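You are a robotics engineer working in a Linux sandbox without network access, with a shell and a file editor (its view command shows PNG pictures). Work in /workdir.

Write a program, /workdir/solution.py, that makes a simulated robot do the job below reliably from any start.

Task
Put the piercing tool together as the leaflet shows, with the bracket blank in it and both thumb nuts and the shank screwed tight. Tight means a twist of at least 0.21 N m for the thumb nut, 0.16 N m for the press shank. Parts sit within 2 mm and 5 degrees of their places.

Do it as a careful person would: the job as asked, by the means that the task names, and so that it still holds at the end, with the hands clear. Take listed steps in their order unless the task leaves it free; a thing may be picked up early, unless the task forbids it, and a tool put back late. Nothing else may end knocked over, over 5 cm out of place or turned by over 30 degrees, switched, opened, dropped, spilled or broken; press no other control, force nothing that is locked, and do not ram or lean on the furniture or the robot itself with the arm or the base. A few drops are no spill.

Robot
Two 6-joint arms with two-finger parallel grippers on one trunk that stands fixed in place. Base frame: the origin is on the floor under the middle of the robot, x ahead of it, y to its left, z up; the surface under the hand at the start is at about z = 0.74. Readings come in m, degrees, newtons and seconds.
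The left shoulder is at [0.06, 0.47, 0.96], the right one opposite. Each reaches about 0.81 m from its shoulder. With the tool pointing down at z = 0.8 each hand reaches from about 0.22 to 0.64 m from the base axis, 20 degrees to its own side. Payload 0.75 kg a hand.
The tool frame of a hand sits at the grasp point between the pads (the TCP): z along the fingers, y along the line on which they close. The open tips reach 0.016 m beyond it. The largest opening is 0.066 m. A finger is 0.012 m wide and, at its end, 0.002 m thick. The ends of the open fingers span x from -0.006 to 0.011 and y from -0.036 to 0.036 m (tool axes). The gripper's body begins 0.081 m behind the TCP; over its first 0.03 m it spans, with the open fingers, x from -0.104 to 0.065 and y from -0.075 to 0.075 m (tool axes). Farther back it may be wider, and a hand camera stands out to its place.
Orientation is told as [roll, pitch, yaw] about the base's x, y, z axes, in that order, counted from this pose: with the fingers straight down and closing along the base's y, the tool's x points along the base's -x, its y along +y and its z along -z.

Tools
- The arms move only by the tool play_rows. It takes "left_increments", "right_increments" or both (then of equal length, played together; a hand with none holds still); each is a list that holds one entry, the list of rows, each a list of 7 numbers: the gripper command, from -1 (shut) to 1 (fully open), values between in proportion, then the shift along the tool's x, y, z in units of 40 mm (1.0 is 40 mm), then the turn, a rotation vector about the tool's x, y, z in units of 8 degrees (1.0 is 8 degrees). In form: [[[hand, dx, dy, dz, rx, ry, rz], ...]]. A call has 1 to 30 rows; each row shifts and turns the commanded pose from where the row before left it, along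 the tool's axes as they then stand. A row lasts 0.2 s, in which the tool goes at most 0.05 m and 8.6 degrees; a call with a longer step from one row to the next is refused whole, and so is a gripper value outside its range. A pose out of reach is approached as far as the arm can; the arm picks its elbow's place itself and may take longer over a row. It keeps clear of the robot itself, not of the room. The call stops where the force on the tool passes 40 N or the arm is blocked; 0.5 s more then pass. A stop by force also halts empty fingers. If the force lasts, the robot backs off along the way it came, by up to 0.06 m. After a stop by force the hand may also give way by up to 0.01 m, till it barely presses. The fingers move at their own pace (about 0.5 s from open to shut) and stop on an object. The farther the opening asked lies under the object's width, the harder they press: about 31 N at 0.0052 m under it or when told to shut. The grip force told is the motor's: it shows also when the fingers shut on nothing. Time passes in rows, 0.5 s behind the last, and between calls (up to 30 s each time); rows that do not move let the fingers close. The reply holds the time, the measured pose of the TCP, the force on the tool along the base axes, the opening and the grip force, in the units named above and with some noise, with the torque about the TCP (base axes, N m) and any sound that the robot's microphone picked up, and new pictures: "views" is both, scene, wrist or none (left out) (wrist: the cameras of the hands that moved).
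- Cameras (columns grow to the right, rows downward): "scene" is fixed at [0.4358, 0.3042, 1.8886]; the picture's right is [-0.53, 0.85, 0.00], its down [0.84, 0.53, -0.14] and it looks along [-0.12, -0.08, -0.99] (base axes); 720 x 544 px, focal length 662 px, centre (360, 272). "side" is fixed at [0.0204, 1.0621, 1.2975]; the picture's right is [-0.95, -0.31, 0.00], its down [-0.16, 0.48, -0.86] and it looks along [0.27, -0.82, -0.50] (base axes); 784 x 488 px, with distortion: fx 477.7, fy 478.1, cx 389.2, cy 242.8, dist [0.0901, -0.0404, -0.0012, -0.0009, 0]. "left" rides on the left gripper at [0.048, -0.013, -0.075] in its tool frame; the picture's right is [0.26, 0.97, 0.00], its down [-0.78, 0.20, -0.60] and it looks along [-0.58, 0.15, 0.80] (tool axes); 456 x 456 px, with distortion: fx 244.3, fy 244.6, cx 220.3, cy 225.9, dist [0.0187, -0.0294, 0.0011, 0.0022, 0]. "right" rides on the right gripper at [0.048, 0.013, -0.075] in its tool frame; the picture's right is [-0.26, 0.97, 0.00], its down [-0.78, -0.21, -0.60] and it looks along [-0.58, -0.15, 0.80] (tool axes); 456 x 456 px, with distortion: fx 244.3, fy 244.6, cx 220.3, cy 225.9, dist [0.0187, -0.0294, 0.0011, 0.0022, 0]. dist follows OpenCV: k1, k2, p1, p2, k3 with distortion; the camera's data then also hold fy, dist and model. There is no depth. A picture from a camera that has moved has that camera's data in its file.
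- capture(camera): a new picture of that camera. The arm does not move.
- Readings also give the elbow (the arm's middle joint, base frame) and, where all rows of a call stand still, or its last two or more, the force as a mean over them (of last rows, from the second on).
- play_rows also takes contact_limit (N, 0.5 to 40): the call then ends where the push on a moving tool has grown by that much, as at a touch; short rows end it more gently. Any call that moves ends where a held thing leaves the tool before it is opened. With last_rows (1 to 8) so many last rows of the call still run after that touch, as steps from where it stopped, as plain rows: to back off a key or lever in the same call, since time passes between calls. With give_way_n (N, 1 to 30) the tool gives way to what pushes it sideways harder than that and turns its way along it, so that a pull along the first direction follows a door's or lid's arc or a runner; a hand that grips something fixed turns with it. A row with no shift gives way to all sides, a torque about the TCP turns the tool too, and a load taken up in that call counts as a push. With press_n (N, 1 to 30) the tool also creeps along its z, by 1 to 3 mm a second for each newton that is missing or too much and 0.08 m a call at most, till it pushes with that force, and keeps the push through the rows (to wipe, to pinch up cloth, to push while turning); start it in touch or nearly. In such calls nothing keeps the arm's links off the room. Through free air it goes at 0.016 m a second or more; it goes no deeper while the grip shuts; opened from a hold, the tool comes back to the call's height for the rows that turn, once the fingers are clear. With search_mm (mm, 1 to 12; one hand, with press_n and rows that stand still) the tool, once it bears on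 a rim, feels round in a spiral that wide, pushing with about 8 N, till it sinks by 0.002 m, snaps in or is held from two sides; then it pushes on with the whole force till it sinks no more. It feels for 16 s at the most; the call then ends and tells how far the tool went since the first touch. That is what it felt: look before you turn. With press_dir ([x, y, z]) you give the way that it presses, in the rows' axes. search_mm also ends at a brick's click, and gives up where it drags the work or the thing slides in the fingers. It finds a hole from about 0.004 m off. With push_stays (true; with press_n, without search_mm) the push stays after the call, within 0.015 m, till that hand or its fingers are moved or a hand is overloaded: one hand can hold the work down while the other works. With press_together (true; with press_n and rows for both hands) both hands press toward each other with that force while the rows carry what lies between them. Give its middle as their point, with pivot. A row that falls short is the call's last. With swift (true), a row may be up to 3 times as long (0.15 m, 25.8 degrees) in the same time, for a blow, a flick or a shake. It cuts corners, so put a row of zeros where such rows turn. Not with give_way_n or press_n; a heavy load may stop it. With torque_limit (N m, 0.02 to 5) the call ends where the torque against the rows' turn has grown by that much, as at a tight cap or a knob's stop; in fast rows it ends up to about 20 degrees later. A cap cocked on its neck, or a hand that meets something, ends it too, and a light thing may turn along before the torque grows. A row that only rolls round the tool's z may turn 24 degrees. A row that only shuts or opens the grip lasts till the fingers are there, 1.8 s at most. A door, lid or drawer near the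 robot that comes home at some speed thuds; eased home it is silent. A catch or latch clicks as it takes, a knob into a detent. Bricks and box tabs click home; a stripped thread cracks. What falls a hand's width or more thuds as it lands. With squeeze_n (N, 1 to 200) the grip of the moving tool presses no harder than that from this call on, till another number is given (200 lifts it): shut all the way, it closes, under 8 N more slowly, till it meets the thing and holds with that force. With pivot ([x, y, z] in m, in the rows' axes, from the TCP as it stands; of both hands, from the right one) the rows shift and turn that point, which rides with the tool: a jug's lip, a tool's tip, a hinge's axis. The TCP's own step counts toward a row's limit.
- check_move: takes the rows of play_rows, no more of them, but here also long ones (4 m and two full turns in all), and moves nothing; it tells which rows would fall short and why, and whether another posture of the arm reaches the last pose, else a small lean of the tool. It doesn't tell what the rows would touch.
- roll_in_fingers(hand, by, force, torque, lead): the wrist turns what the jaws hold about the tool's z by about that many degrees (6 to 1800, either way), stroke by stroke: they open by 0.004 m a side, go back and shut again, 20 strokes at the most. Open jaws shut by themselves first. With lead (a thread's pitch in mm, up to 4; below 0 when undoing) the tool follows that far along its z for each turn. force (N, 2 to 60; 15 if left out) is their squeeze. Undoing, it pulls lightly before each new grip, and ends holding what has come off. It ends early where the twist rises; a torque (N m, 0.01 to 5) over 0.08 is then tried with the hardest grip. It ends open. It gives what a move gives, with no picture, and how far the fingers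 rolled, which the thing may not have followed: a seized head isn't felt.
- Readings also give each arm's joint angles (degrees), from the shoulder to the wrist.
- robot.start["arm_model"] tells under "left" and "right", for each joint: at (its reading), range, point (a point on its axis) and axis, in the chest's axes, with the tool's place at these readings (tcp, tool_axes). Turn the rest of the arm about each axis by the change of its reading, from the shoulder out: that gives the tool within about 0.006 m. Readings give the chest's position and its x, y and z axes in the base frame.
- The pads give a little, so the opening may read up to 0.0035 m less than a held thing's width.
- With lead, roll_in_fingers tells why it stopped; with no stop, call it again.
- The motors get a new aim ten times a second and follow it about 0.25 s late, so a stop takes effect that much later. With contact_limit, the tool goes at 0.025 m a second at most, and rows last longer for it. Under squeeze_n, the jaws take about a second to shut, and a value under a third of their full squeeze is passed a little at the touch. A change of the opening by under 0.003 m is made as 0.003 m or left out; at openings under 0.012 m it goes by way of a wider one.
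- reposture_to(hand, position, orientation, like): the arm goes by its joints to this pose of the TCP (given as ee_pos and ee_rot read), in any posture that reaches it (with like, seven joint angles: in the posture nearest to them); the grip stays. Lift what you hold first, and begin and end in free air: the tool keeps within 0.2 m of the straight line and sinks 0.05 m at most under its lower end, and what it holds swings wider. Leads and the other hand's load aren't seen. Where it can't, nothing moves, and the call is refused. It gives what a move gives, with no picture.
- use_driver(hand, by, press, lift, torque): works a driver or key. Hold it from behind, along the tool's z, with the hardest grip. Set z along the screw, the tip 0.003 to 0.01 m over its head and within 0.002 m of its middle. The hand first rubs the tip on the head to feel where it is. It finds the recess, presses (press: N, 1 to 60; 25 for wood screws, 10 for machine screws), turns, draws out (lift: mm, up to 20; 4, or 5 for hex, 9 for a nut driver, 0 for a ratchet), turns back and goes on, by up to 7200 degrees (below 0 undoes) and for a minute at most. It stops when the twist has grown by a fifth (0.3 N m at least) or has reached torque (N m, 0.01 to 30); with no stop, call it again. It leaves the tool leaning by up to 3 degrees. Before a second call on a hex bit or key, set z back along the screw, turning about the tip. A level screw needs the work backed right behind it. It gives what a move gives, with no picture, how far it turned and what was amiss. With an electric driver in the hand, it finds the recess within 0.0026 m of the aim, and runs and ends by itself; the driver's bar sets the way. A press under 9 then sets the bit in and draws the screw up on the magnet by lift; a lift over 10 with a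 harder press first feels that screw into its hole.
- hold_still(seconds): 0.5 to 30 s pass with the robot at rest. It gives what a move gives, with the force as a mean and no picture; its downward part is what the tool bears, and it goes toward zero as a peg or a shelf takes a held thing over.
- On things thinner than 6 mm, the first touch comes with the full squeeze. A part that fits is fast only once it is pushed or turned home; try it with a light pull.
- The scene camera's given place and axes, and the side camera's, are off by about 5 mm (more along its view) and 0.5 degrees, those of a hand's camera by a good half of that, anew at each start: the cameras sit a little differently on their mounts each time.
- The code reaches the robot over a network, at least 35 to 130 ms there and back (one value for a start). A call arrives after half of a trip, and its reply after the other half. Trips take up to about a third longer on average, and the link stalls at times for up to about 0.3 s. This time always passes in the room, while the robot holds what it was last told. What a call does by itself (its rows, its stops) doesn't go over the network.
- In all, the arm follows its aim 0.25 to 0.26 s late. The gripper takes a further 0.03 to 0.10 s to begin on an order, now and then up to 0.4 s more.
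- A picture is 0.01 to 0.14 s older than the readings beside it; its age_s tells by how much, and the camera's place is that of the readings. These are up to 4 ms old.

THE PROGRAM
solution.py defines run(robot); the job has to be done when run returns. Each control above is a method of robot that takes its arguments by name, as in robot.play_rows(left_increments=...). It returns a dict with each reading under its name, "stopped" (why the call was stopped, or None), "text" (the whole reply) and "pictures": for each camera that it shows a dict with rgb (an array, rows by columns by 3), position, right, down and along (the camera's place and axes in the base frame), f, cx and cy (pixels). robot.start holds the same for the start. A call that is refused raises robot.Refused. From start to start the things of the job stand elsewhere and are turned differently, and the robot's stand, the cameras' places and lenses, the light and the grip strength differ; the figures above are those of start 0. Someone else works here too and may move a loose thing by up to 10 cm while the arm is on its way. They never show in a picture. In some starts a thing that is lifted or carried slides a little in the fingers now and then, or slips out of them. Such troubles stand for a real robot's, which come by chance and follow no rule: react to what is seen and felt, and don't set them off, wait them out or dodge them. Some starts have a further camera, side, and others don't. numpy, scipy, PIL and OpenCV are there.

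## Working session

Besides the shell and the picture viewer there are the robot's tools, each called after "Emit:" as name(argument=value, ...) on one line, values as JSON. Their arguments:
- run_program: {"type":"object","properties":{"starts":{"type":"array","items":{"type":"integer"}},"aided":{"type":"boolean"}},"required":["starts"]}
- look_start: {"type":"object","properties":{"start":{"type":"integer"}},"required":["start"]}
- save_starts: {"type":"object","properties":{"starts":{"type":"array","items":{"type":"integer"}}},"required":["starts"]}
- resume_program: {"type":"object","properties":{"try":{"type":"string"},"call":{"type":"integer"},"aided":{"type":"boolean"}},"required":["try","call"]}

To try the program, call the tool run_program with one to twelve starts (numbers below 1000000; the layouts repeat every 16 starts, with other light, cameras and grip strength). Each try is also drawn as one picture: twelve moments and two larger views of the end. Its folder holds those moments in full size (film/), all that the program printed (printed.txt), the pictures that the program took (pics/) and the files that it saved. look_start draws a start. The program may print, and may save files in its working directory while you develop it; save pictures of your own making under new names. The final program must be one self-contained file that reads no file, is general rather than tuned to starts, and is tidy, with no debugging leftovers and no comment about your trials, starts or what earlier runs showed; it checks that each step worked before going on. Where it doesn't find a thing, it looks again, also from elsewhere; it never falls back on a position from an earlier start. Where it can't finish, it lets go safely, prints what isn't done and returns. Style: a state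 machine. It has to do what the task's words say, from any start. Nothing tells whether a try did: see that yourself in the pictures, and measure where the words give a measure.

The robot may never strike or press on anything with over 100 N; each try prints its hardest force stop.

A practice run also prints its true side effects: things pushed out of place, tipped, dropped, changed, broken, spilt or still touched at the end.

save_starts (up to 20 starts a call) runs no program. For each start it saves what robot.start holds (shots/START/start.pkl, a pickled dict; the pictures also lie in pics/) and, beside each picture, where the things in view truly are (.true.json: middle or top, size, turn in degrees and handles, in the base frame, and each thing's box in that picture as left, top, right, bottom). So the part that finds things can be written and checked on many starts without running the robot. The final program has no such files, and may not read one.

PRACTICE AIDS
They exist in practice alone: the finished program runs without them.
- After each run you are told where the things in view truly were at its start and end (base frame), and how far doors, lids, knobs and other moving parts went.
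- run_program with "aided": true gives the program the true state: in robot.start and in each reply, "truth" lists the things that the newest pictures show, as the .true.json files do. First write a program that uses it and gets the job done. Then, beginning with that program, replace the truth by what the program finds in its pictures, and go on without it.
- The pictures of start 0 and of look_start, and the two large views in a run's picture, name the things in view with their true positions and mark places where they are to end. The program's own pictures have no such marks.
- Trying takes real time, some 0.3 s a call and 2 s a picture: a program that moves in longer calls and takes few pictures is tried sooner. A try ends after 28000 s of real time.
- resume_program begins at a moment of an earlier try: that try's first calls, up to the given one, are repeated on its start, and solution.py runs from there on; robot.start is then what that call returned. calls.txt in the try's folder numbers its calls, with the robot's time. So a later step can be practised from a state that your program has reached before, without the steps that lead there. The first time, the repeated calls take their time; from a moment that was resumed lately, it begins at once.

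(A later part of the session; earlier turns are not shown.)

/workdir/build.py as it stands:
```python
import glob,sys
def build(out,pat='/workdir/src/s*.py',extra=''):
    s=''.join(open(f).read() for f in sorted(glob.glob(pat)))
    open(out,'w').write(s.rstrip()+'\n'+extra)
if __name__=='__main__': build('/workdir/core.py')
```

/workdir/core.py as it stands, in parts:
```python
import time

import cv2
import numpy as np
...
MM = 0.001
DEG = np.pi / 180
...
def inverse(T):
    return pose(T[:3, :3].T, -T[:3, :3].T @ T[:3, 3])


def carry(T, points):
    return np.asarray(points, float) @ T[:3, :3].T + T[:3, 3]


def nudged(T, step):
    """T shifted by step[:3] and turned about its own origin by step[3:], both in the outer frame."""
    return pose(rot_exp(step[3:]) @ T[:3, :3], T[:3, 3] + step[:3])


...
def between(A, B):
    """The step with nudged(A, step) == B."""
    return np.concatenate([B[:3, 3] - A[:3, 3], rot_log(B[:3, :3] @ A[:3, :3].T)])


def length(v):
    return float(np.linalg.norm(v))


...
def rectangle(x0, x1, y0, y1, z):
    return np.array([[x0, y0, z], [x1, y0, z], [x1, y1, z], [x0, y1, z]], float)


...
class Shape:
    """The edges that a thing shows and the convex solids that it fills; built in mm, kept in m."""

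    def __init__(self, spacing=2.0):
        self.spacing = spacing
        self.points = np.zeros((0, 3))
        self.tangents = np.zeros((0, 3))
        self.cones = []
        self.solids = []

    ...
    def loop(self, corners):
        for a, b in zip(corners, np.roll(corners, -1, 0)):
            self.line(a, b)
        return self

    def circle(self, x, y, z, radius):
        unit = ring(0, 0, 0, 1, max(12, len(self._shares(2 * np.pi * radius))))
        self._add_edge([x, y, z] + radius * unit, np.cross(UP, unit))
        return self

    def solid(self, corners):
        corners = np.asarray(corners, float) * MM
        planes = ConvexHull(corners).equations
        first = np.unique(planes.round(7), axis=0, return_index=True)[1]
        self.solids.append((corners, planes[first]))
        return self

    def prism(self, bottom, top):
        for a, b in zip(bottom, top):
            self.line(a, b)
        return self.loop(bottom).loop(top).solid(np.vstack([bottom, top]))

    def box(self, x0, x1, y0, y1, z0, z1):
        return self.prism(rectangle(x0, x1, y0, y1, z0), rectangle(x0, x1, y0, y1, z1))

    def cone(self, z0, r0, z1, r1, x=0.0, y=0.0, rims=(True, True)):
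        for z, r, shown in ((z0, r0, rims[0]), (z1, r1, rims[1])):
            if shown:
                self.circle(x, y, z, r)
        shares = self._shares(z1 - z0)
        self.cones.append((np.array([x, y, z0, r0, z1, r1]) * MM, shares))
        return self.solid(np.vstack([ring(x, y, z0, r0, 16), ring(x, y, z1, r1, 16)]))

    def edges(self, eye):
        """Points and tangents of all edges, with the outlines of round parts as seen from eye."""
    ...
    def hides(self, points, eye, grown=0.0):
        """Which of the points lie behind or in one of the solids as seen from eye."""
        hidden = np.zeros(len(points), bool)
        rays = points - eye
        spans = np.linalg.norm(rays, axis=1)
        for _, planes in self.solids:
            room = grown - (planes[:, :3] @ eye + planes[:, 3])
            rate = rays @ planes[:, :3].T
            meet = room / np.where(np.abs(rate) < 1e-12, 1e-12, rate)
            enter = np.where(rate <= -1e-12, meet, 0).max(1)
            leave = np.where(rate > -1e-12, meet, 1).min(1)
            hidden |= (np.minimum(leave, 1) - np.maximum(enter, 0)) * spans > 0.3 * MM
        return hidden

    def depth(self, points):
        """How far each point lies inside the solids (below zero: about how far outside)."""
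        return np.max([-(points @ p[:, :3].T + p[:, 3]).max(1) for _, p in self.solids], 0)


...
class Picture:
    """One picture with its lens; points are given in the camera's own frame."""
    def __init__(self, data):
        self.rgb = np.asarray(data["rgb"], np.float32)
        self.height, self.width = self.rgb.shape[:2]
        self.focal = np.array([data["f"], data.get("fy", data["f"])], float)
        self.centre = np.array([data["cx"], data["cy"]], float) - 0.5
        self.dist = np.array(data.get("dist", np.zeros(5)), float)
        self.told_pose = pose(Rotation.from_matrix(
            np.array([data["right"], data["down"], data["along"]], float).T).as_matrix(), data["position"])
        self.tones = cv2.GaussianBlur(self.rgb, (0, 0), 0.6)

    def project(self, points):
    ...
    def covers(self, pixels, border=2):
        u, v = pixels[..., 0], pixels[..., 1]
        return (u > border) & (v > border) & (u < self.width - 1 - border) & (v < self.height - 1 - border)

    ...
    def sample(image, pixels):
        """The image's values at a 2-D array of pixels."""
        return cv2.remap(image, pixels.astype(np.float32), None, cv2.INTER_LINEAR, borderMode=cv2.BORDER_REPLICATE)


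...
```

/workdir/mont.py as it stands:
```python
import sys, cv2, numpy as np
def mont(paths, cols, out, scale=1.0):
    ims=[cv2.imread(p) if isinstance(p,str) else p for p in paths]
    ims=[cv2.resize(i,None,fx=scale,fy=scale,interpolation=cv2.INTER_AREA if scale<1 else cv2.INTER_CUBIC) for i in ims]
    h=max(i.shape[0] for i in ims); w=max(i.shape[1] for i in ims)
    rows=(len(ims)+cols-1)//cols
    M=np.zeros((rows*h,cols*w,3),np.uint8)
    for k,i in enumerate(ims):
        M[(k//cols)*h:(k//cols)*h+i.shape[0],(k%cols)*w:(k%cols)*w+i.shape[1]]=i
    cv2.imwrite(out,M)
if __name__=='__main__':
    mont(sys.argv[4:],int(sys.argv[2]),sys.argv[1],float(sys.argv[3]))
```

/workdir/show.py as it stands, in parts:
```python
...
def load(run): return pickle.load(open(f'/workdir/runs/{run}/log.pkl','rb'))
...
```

View /workdir/v/a.png

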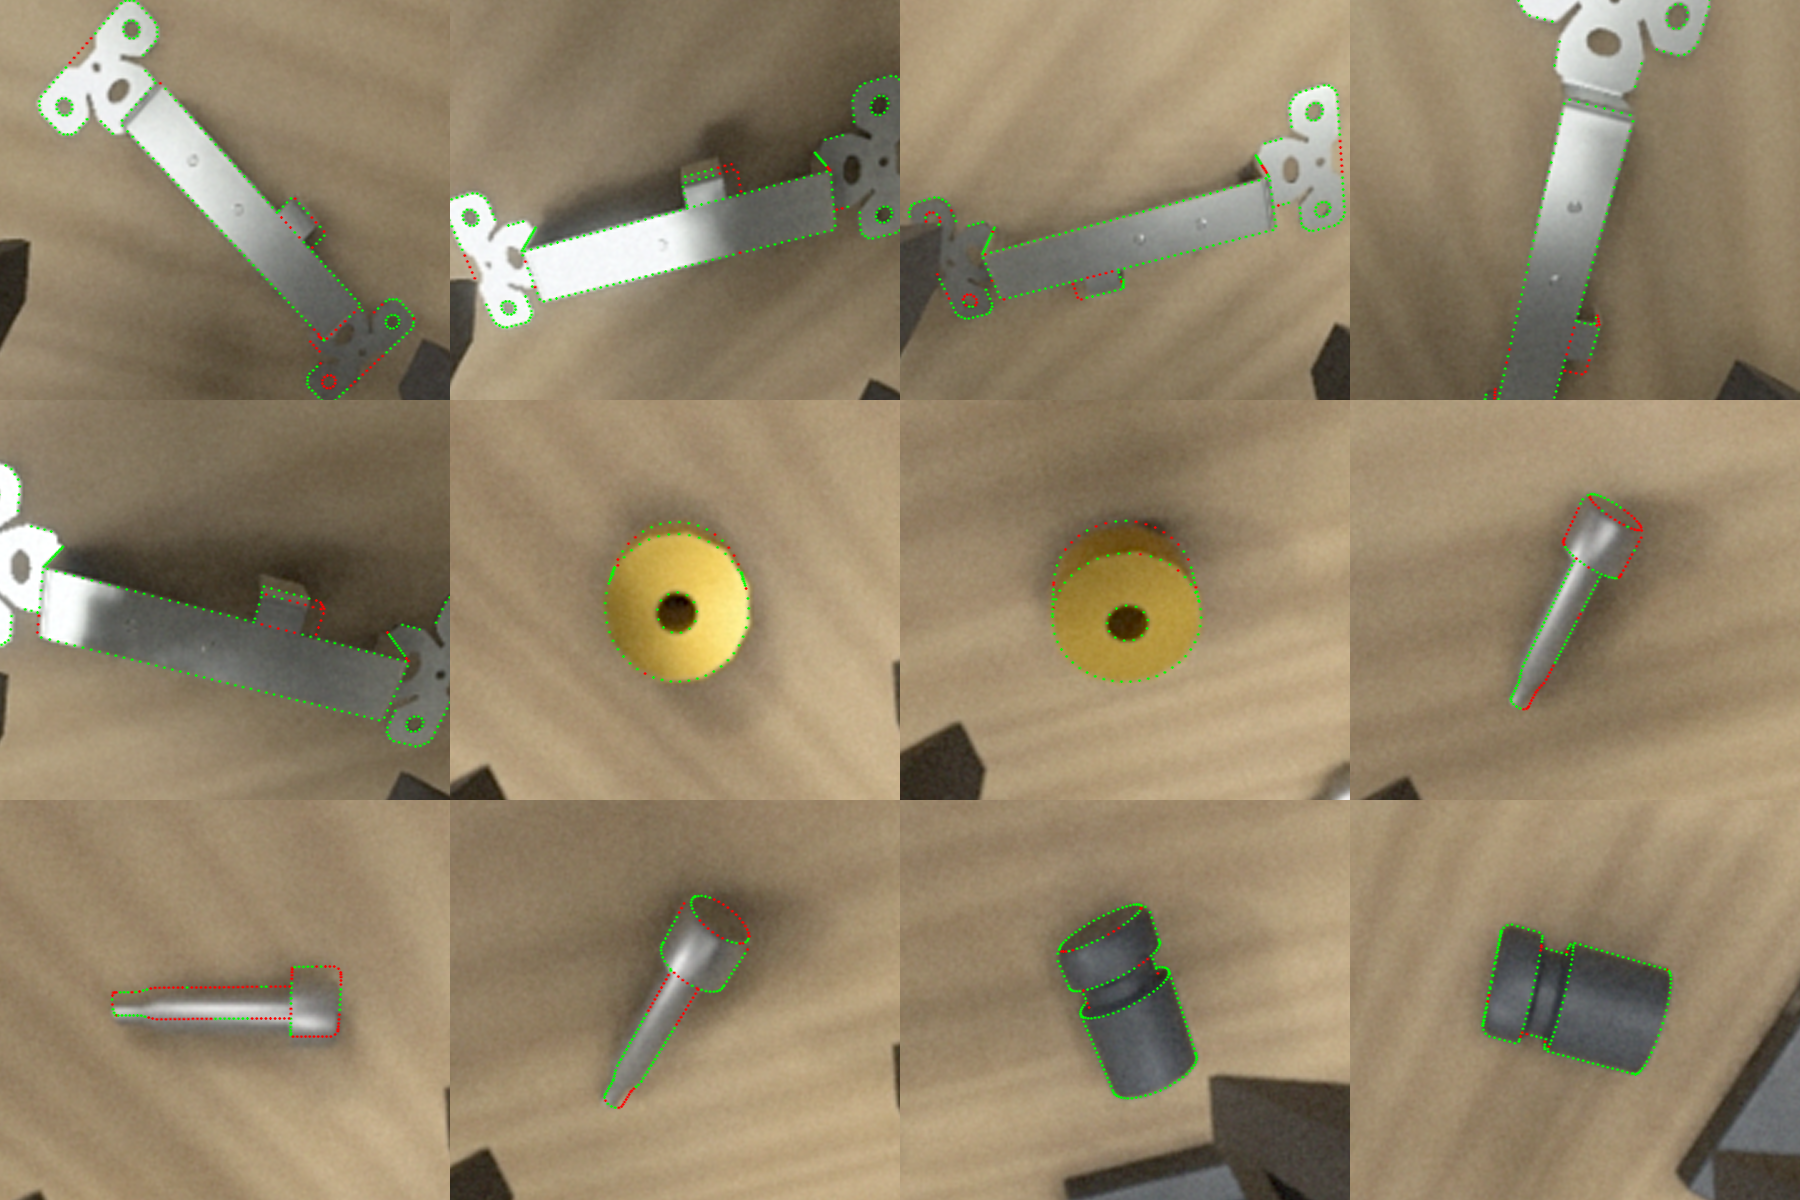

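```bash
cd /workdir && python - <<'E'
s=open('src/s30_picture.py').read()
s=s.replace("""        self.tones = cv2.GaussianBlur(self.rgb, (0, 0), 0.6)
""","""        red, green, blue = self.rgb.transpose(2, 0, 1)
        self.tones = np.dstack([cv2.GaussianBlur(0.4 * (red + green + blue), (0, 0), 0.6),
                                cv2.GaussianBlur(1.2 * (red - blue), (0, 0), 0.9),
                                cv2.GaussianBlur(0.6 * (2 * green - red - blue), (0, 0), 0.9)])
        self._ridges = {}
""")
s=s.rstrip()+'''

    def ridges(self, shading):
        """For eight directions of the normal: how surely an edge passes each pixel or close by."""
        if shading not in self._ridges:
            tones = self.tones * np.array([shading, 1, 1], np.float32)
            gx, gy = cv2.Sobel(tones, -1, 1, 0) / 8, cv2.Sobel(tones, -1, 0, 1) / 8
            xx, xy, yy = (gx * gx).sum(2), (gx * gy).sum(2), (gy * gy).sum(2)
            slope, angle = np.sqrt(xx + yy), 0.5 * np.arctan2(2 * xy, xx - yy)
            pixels = np.dstack(np.meshgrid(np.arange(self.width), np.arange(self.height)))
            across = np.dstack([np.cos(angle), np.sin(angle)])
            crest = (slope >= self.sample(slope, pixels + across)) & (slope >= self.sample(slope, pixels - across))
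            ridge, maps = crest * sureness(slope), []
            for k in range(8):
                thin = (ridge * np.cos(angle - k * np.pi / 8) ** 8).astype(np.float32)
                near = cv2.dilate(thin, None)
                maps.append(np.maximum(thin, np.maximum(0.75 * near, 0.3 * cv2.dilate(near, None))))
            self._ridges[shading] = np.array(maps)
        return self._ridges[shading]

    def nearest_edges(self, pixels, normals, reach, shading):
        """For each pixel the offset along its normal to the likeliest edge, and how sure that edge is."""
        offsets = np.arange(-reach - 1, reach + 1.01, 0.5)
        line = pixels[:, None] + offsets[:, None] * normals[:, None]
        along = normals[:, None, ::-1] * [-1, 1]
        profile = sum(self.sample(self.tones, line + k * along) for k in (-1, 0, 1)) * [shading / 3, 1 / 3, 1 / 3]
        slope, offsets = np.linalg.norm(profile[:, 2:] - profile[:, :-2], axis=2), offsets[1:-1]
        crest = (slope[:, 1:-1] > slope[:, :-2]) & (slope[:, 1:-1] >= slope[:, 2:])
        merit = crest * np.sqrt(slope[:, 1:-1]) * np.exp(-(offsets[1:-1] / reach) ** 2)
        best, rows = merit.argmax(1) + 1, np.arange(len(pixels))
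        before, peak, after = slope[rows, best - 1], slope[rows, best], slope[rows, best + 1]
        between_samples = np.clip(0.25 * (before - after) / np.minimum(before - 2 * peak + after, -1e-6), -0.25, 0.25)
        return offsets[best] + between_samples, (merit.max(1) > 0) * sureness(peak)


def sureness(slope):
    """From 0 for a slope that grain or wood could make to 1 for a clear edge."""
    return np.clip((slope - 2.0) / 6.0, 0, 1)


'''
open('src/s30_picture.py','w').write(s)
s=open('src/s10_geometry.py').read()
s=s.replace("""def length(v):""",'''def lever(arm):
    """Turns a step about one point into the same motion as a step about the point arm away from it."""
    L = np.eye(6)
    L[:3, 3:] = np.cross(arm, np.eye(3))
    return L


def axes_change(R):
    return np.kron(np.eye(2), R)


def spread_of(shift, turn):
    """The covariance of a step from its standard deviations in mm and degrees."""
    return np.diag(np.concatenate([np.ones(3) * shift * MM, np.ones(3) * turn * DEG]) ** 2)


def length(v):''')
s=s.replace("import time\n\n","import functools\n\n").replace("UP = np","TABLE = 0.74\nUP = np")
open('src/s10_geometry.py','w').write(s)
s=open('src/s20_shape.py').read()
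s=s.replace("""    def __init__(self, spacing=2.0):
        self.spacing = spacing
""","""    def __init__(self, spacing=2.0, shading=1.0):
        self.spacing = spacing
        self.shading = shading  # how much brightness counts beside colour in finding the edges
""")
i=s.index("    def depth(self")
s=s[:i]+'''    @functools.cached_property
    def corners(self):
        return np.vstack([corners for corners, _ in self.solids])

    @functools.cached_property
    def middle(self):
        return (self.corners.min(0) + self.corners.max(0)) / 2

    @functools.cached_property
    def radius(self):
        return np.linalg.norm(self.corners - self.middle, axis=1).max()


'''
s=s.replace("""        hidden = np.zeros(len(points), bool)
        rays = points - eye
        spans = np.linalg.norm(rays, axis=1)
        for _, planes in self.solids:
            room = grown - (planes[:, :3] @ eye + planes[:, 3])
            rate = rays @ planes[:, :3].T
            meet = room / np.where(np.abs(rate) < 1e-12, 1e-12, rate)
            enter = np.where(rate <= -1e-12, meet, 0).max(1)
            leave = np.where(rate > -1e-12, meet, 1).min(1)
            hidden |= (np.minimum(leave, 1) - np.maximum(enter, 0)) * spans > 0.3 * MM
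        return hidden
""","""        hidden = np.zeros(len(points), bool)
        spans = np.linalg.norm(points - eye, axis=1)
        rays = (points - eye) / spans[:, None]
        for corners, planes in self.solids:
            middle = corners.mean(0)
            size = np.linalg.norm(corners - middle, axis=1).max() + 2 * grown
            near = ~hidden & (length(middle - eye) ** 2 - (rays @ (middle - eye)) ** 2 < size ** 2)
            if near.any():
                rate = rays[near] @ planes[:, :3].T
                meet = (grown - planes[:, :3] @ eye - planes[:, 3]) / np.where(np.abs(rate) < 1e-12, 1e-12, rate)
                enter = np.where(rate <= -1e-12, meet, 0).max(1)
                leave = np.minimum(np.where(rate > -1e-12, meet, np.inf).min(1), spans[near])
                hidden[near] = leave - np.maximum(enter, 0) > 0.3 * MM
        return hidden
""")
open('src/s20_shape.py','w').write(s)
E
cat > src/s25_parts.py <<'E'
# ------------------------------------------------------------------ the things of the job (mm)

POST_X, PUNCH_X = 84.0, 41.2


def base_shape():
    shape = Shape(3).box(-109.4, 109.4, -44.5, 44.5, 1, 18)
    for end in (1, -1):
        x = end * POST_X
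        shape.cone(18, 5.9, 97.5, 5.9, x, rims=(False, False)).cone(97.5, 5.9, 100.7, 3.95, x, rims=(False, False))
        shape.cone(100.7, 3.95, 113.2, 3.95, x, rims=(False, False)).cone(113.2, 3.95, 115.2, 2.95, x, rims=(False, True))
        shape.circle(end * PUNCH_X, 0, 18, 3.8)
        shape.box(end * 109.4, end * 131.7, -11.8, 11.8, 1, 6.1).cone(6.1, 4.3, 8.9, 4.3, end * 122, rims=(False, True))
        shape.prism(rectangle(end * 64.9, end * 70, -14, 14, 18), rectangle(end * 66.6, end * 70, -14, 14, 24.5))
        for side in (1, -1):
            shape.prism(rectangle(end * 34, end * 58, side * 23.0, side * 30.1, 18),
                        rectangle(end * 34, end * 58, side * 24.8, side * 30.1, 24.5))
    return shape


def die_plate_shape():
    shape = Shape(2).box(-63.8, 63.8, -21.7, 21.7, 0, 10).box(-31.2, 31.2, -9, 9, 10, 28.1)
    shape.prism(rectangle(-31.2, 31.2, -9, 9, 28.1), rectangle(-29.3, 29.3, -9, 9, 32))
    for end in (1, -1):
        shape.circle(end * PUNCH_X, 0, 10, 8.65)
        for side in (1, -1):
            shape.prism(rectangle(end * 16.9, end * 27.9, side * 6.4, side * 9, 32),
                        rectangle(end * 16.9, end * 27.9, side * 7.9, side * 9, 37))
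    return shape


def blank_shape():
    def sheet(corners, thickness):
        shape.solid(np.vstack([corners, np.array(corners) - thickness]))

    shape = Shape(1.5)
    strip, tab = rectangle(-32.7, 32.7, -5.76, 5.76, 20), rectangle(3.8, 11.8, 5.76, 10.6, 20)
    sheet(strip, [0, 0, 0.8])
    sheet(tab, [0, 0, 0.8])
    sheet([(x, 10.6, z) for x in (3.8, 11.8) for z in (11, 20)], [0, 0.8, 0])
    shape.loop(strip).line(tab[2], tab[3])
    for x in (3.8, 11.8):
        shape.line((x, 5.76, 20), (x, 10.6, 20)).line((x, 10.6, 20), (x, 10.6, 11))
    for end in (1, -1):
        sheet([(end * 32.9, y, z) for y in (-5.76, 5.76) for z in (0, 20)], [end * 0.8, 0, 0])
        sheet(rectangle(end * 33, end * 44, -7.5, 7.5, 0.8), [0, 0, 0.8])
        sheet(rectangle(end * 42.5, end * 52, -16, 16, 0.8), [0, 0, 0.8])
        for side in (1, -1):
            ear = np.array([(52.7, 8), (52.7, 14.45), (50.7, 16.45), (44, 16.45), (42, 14.45), (42, 9)]) * [end, side]
            for a, b in zip(ear, ear[1:]):
                shape.line((*a, 0.8), (*b, 0.8))
            shape.line((end * 32.7, side * 5.76, 20), (end * 33.1, side * 5.76, 0.8))
            shape.line((end * 35, side * 7.7, 0.8), (end * 40, side * 7.7, 0.8))
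            shape.circle(end * 47.45, side * 11.5, 0.8, 1.83)
    return shape


def plate_shape(height, holes):
    shape = Shape(3).box(-100, 100, -20, 20, 0, height)
    for x, radius in holes:
        shape.circle(x, 0, height, radius).circle(-x, 0, height, radius)
    return shape


def tube_shape(height, radius, bore):
    return Shape(1.2).cone(0, radius, height, radius).circle(0, 0, height, bore)


def punch_shape():
    shape = Shape(1, shading=0.4).cone(0, 2.3, 5, 2.3, rims=(True, False)).cone(5, 2.3, 8.5, 4, rims=(False, False))
    shape.cone(8.5, 4, 38, 4, rims=(False, False)).cone(38, 7, 47, 7, rims=(True, False))
    return shape.cone(47, 7, 48, 6, rims=(False, True))


def shank_shape():
    shape = Shape(1.5).cone(0, 13, 26, 13).cone(26, 10.1, 34, 10.1, rims=(False, False))
    return shape.cone(34, 13, 42.4, 13, rims=(True, False)).cone(42.4, 13, 44, 11.4, rims=(False, True))


def leaflet_shape():
    board = np.array([(-210, -72, 1), (210, -72, 1), (210, 45, 287), (-210, 45, 287)], float)
    return Shape(8).loop(board).solid(np.vstack([board, board + [0, 4, 0]])).solid(
        [(x, y, z) for x in (-200, 200) for y, z in ((-66, 0), (72, 0), (10, 190))])


def finger_shape(opening):
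    """Both fingers in the tool's frame."""
    shape = Shape(2)
    for side in (1, -1):
        y = opening / MM / 2
        tip = rectangle(-1.9, 8.4, side * y, side * (y + 0.1), 16.5)
        knuckle = rectangle(-20, 18, side * (y + 4.9), side * (y + 25.3), -35)
        for a, b in zip(tip, knuckle):
            shape.line(a, b)
        shape.line(tip[0], tip[1]).solid(np.vstack([tip, knuckle]))
        for x in (-10, 8.6):
            shape.line((1.9, side * (y + 1.7), -1.4), (x, side * (y + 4.9), -35))
        shape.solid(np.vstack([knuckle, rectangle(-26, 18, side * (y + 4), side * (y + 30), -70)]))
    return shape


E
cat > src/s35_fit.py <<'E'
# ------------------------------------------------------------------ fitting a shape's edges to a picture

class Outline:
    """The edges that a shape at the pose T (camera's frame) should show, with their motion in the picture."""

    def __init__(self, picture, shape, T, hidden):
        self.picture, self.shape = picture, shape
        eye = inverse(T)[:3, 3]
        points, tangents = shape.edges(eye)
        seen = carry(T, points)
        keep = np.nonzero((seen[:, 2] > 15 * MM) & picture.covers(picture.project(seen), 4))[0]
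        keep = keep[~shape.hides(points[keep], eye)]
        keep = keep[~hidden(seen[keep])]
        self.points, self.tangents = points[keep], tangents[keep]
        self.move_to(T)

    def move_to(self, T):
        self.pose = T
        seen = carry(T, self.points)
        self.pixels = self.picture.project(seen)
        slopes = np.stack([self.picture.project(seen + 1e-5 * axis) - self.pixels for axis in np.eye(3)], 2) / 1e-5
        run = np.einsum("nij,nj->ni", slopes, self.tangents @ T[:3, :3].T) * self.shape.spacing * MM
        self.spans = np.linalg.norm(run, axis=1) + 1e-9
        self.normals = run[:, ::-1] * [-1, 1] / self.spans[:, None]
        self.motion = np.concatenate([slopes, np.cross((seen - T[:3, 3])[:, None], slopes)], 2)
        self.across = np.einsum("ni,nij->nj", self.normals, self.motion)

    def likely_steps(self, root, count):
        """The best distinct steps of a grid over the spread root @ root.T, in its standard deviations."""
        picks = np.searchsorted(np.cumsum(self.spans), (np.arange(110) + 0.5) / 110 * self.spans.sum())
        _, sizes, ways = np.linalg.svd(self.across[picks] @ root / np.sqrt(len(picks)), full_matrices=False)
        stride = 0.9
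        while np.prod(2 * np.floor(3.2 * sizes / stride) + 1) > 40000:
            stride *= 1.1
        reach = np.floor(3.2 * sizes / stride)
        grid = np.stack(np.meshgrid(*[np.arange(-n, n + 1) for n in reach]), -1).reshape(-1, 6)
        steps = grid * stride / np.maximum(sizes, 1e-9)
        inside = (steps ** 2).sum(1) < 3.6 ** 2
        grid, steps = grid[inside], steps[inside] @ ways
        shifts = (steps.astype(np.float32) @ (self.motion[picks] @ root).reshape(-1, 6).T.astype(np.float32))
        spots = (shifts + (self.pixels[picks].ravel() + 0.5).astype(np.float32)).astype(np.int32)
        turn = np.round(np.arctan2(self.normals[picks, 1], self.normals[picks, 0]) / (np.pi / 8)).astype(int) % 8
        merit = self.picture.ridges(self.shape.shading)[
            turn, spots[:, 1::2].clip(0, self.picture.height - 1), spots[:, ::2].clip(0, self.picture.width - 1)].mean(1)
        merit -= 0.005 * (steps ** 2).sum(1)
        best = []
        while len(best) < count and merit.max() > max(0.05, 0.75 * (best[0][0] if best else 0)):
            k = merit.argmax()
            best.append((merit[k], steps[k]))
            merit[((grid - grid[k]) ** 2).sum(1) * stride ** 2 < 4] = -1
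        return [step for _, step in best]

    def settle(self, expected, root, reaches):
        """Moves the pose onto the picture's edges; sets share, the part of the outline that was found."""
        for reach in reaches:
            offsets, sure = self.picture.nearest_edges(self.pixels, self.normals, reach, self.shape.shading)
            weights = sure * np.minimum(self.spans / 4, 1) / 0.35 ** 2 / (1 + (offsets / (0.4 * reach)) ** 2) ** 2
            self.information = self.across.T @ (self.across * weights[:, None])
            self.pull = self.across.T @ (weights * offsets) + self.information @ between(expected, self.pose)
            self.deviation = np.linalg.solve(np.eye(6) + root.T @ self.information @ root, root.T @ self.pull)
            self.found = sure * np.exp(-0.5 * (offsets / 0.8) ** 2)
            self.move_to(nudged(expected, root @ self.deviation))
        self.share = float(self.found @ self.spans / self.spans.sum())
        self.merit = self.share - 0.004 * self.deviation @ self.deviation


def fit_outline(picture, shape, expected, spread, hidden):
    """The outline that fits best near the expected pose, or None where too little of it is in view."""
    values, vectors = np.linalg.eigh(spread)
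    root = vectors * np.sqrt(np.maximum(values, 0))
    first, best = Outline(picture, shape, expected, hidden), None
    if first.spans.sum() < 20:
        return None
    for step in first.likely_steps(root, 4) or [np.zeros(6)]:
        outline = Outline(picture, shape, nudged(expected, root @ step), hidden)
        if outline.spans.sum() >= 20:
            outline.settle(expected, root, (3, 2, 2, 1.5))
            if best is None or outline.merit > best.merit:
                best = outline
    if best is None:
        return None
    last = Outline(picture, shape, best.pose, hidden)
    if last.spans.sum() < 20:
        return None
    last.settle(expected, root, (2, 1.5, 1.5))
    return last


E
cat > t_col.py <<'E'
import build; build.build('core.py')
from core import *
import pickle,sys
from mont import mont
I=[]
for s in map(int,sys.argv[1:]):
    d=pickle.load(open(f'shots/{s}/start.pkl','rb'));P=Picture(d['pictures']['scene'])
    X,Y=np.meshgrid(np.arange(.1,.9,.002),np.arange(-.6,.85,.002),indexing='ij');W=np.dstack([X,Y,0*X+TABLE])
    uv=P.project(carry(inverse(P.told_pose),W));im=P.sample(cv2.GaussianBlur(P.rgb,(0,0),.6),uv)*P.covers(uv)[...,None]
    l=np.log(im+8);a=l[...,0]-l[...,2];b=2*l[...,1]-l[...,0]-l[...,2];z=(X>.25)&(X<.55)&(Y>-.25)&(Y<.5)&(a>.25)
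    a0,b0=np.median(a[z]),np.median(b[z]);print(s,a0,b0,np.percentile(a[z],[10,90])-a0,np.percentile(b[z],[10,90])-b0)
    I+=[im[...,::-1].astype(np.uint8)[::-1,::-1],np.clip(np.dstack([128-(a-a0)*250,128+(b-b0)*300,128+(a-a0)*250]),0,255).astype(np.uint8)[::-1,::-1]]
mont(I,2,'v/a.png',1.2)
E
python t_col.py 1 8 11 12
```

```text
1 0.46791625 0.08078265 [-0.03877726  0.04276972] [-0.02271681  0.01770811]
8 0.34154153 0.16893482 [-0.03010554  0.04255099] [-0.01554108  0.02169633]
11 0.514256 0.16008711 [-0.04112635  0.03757057] [-0.03576136  0.02459536]
12 0.433856 0.12121868 [-0.04630208  0.04109445] [-0.02939701  0.01594334]
```

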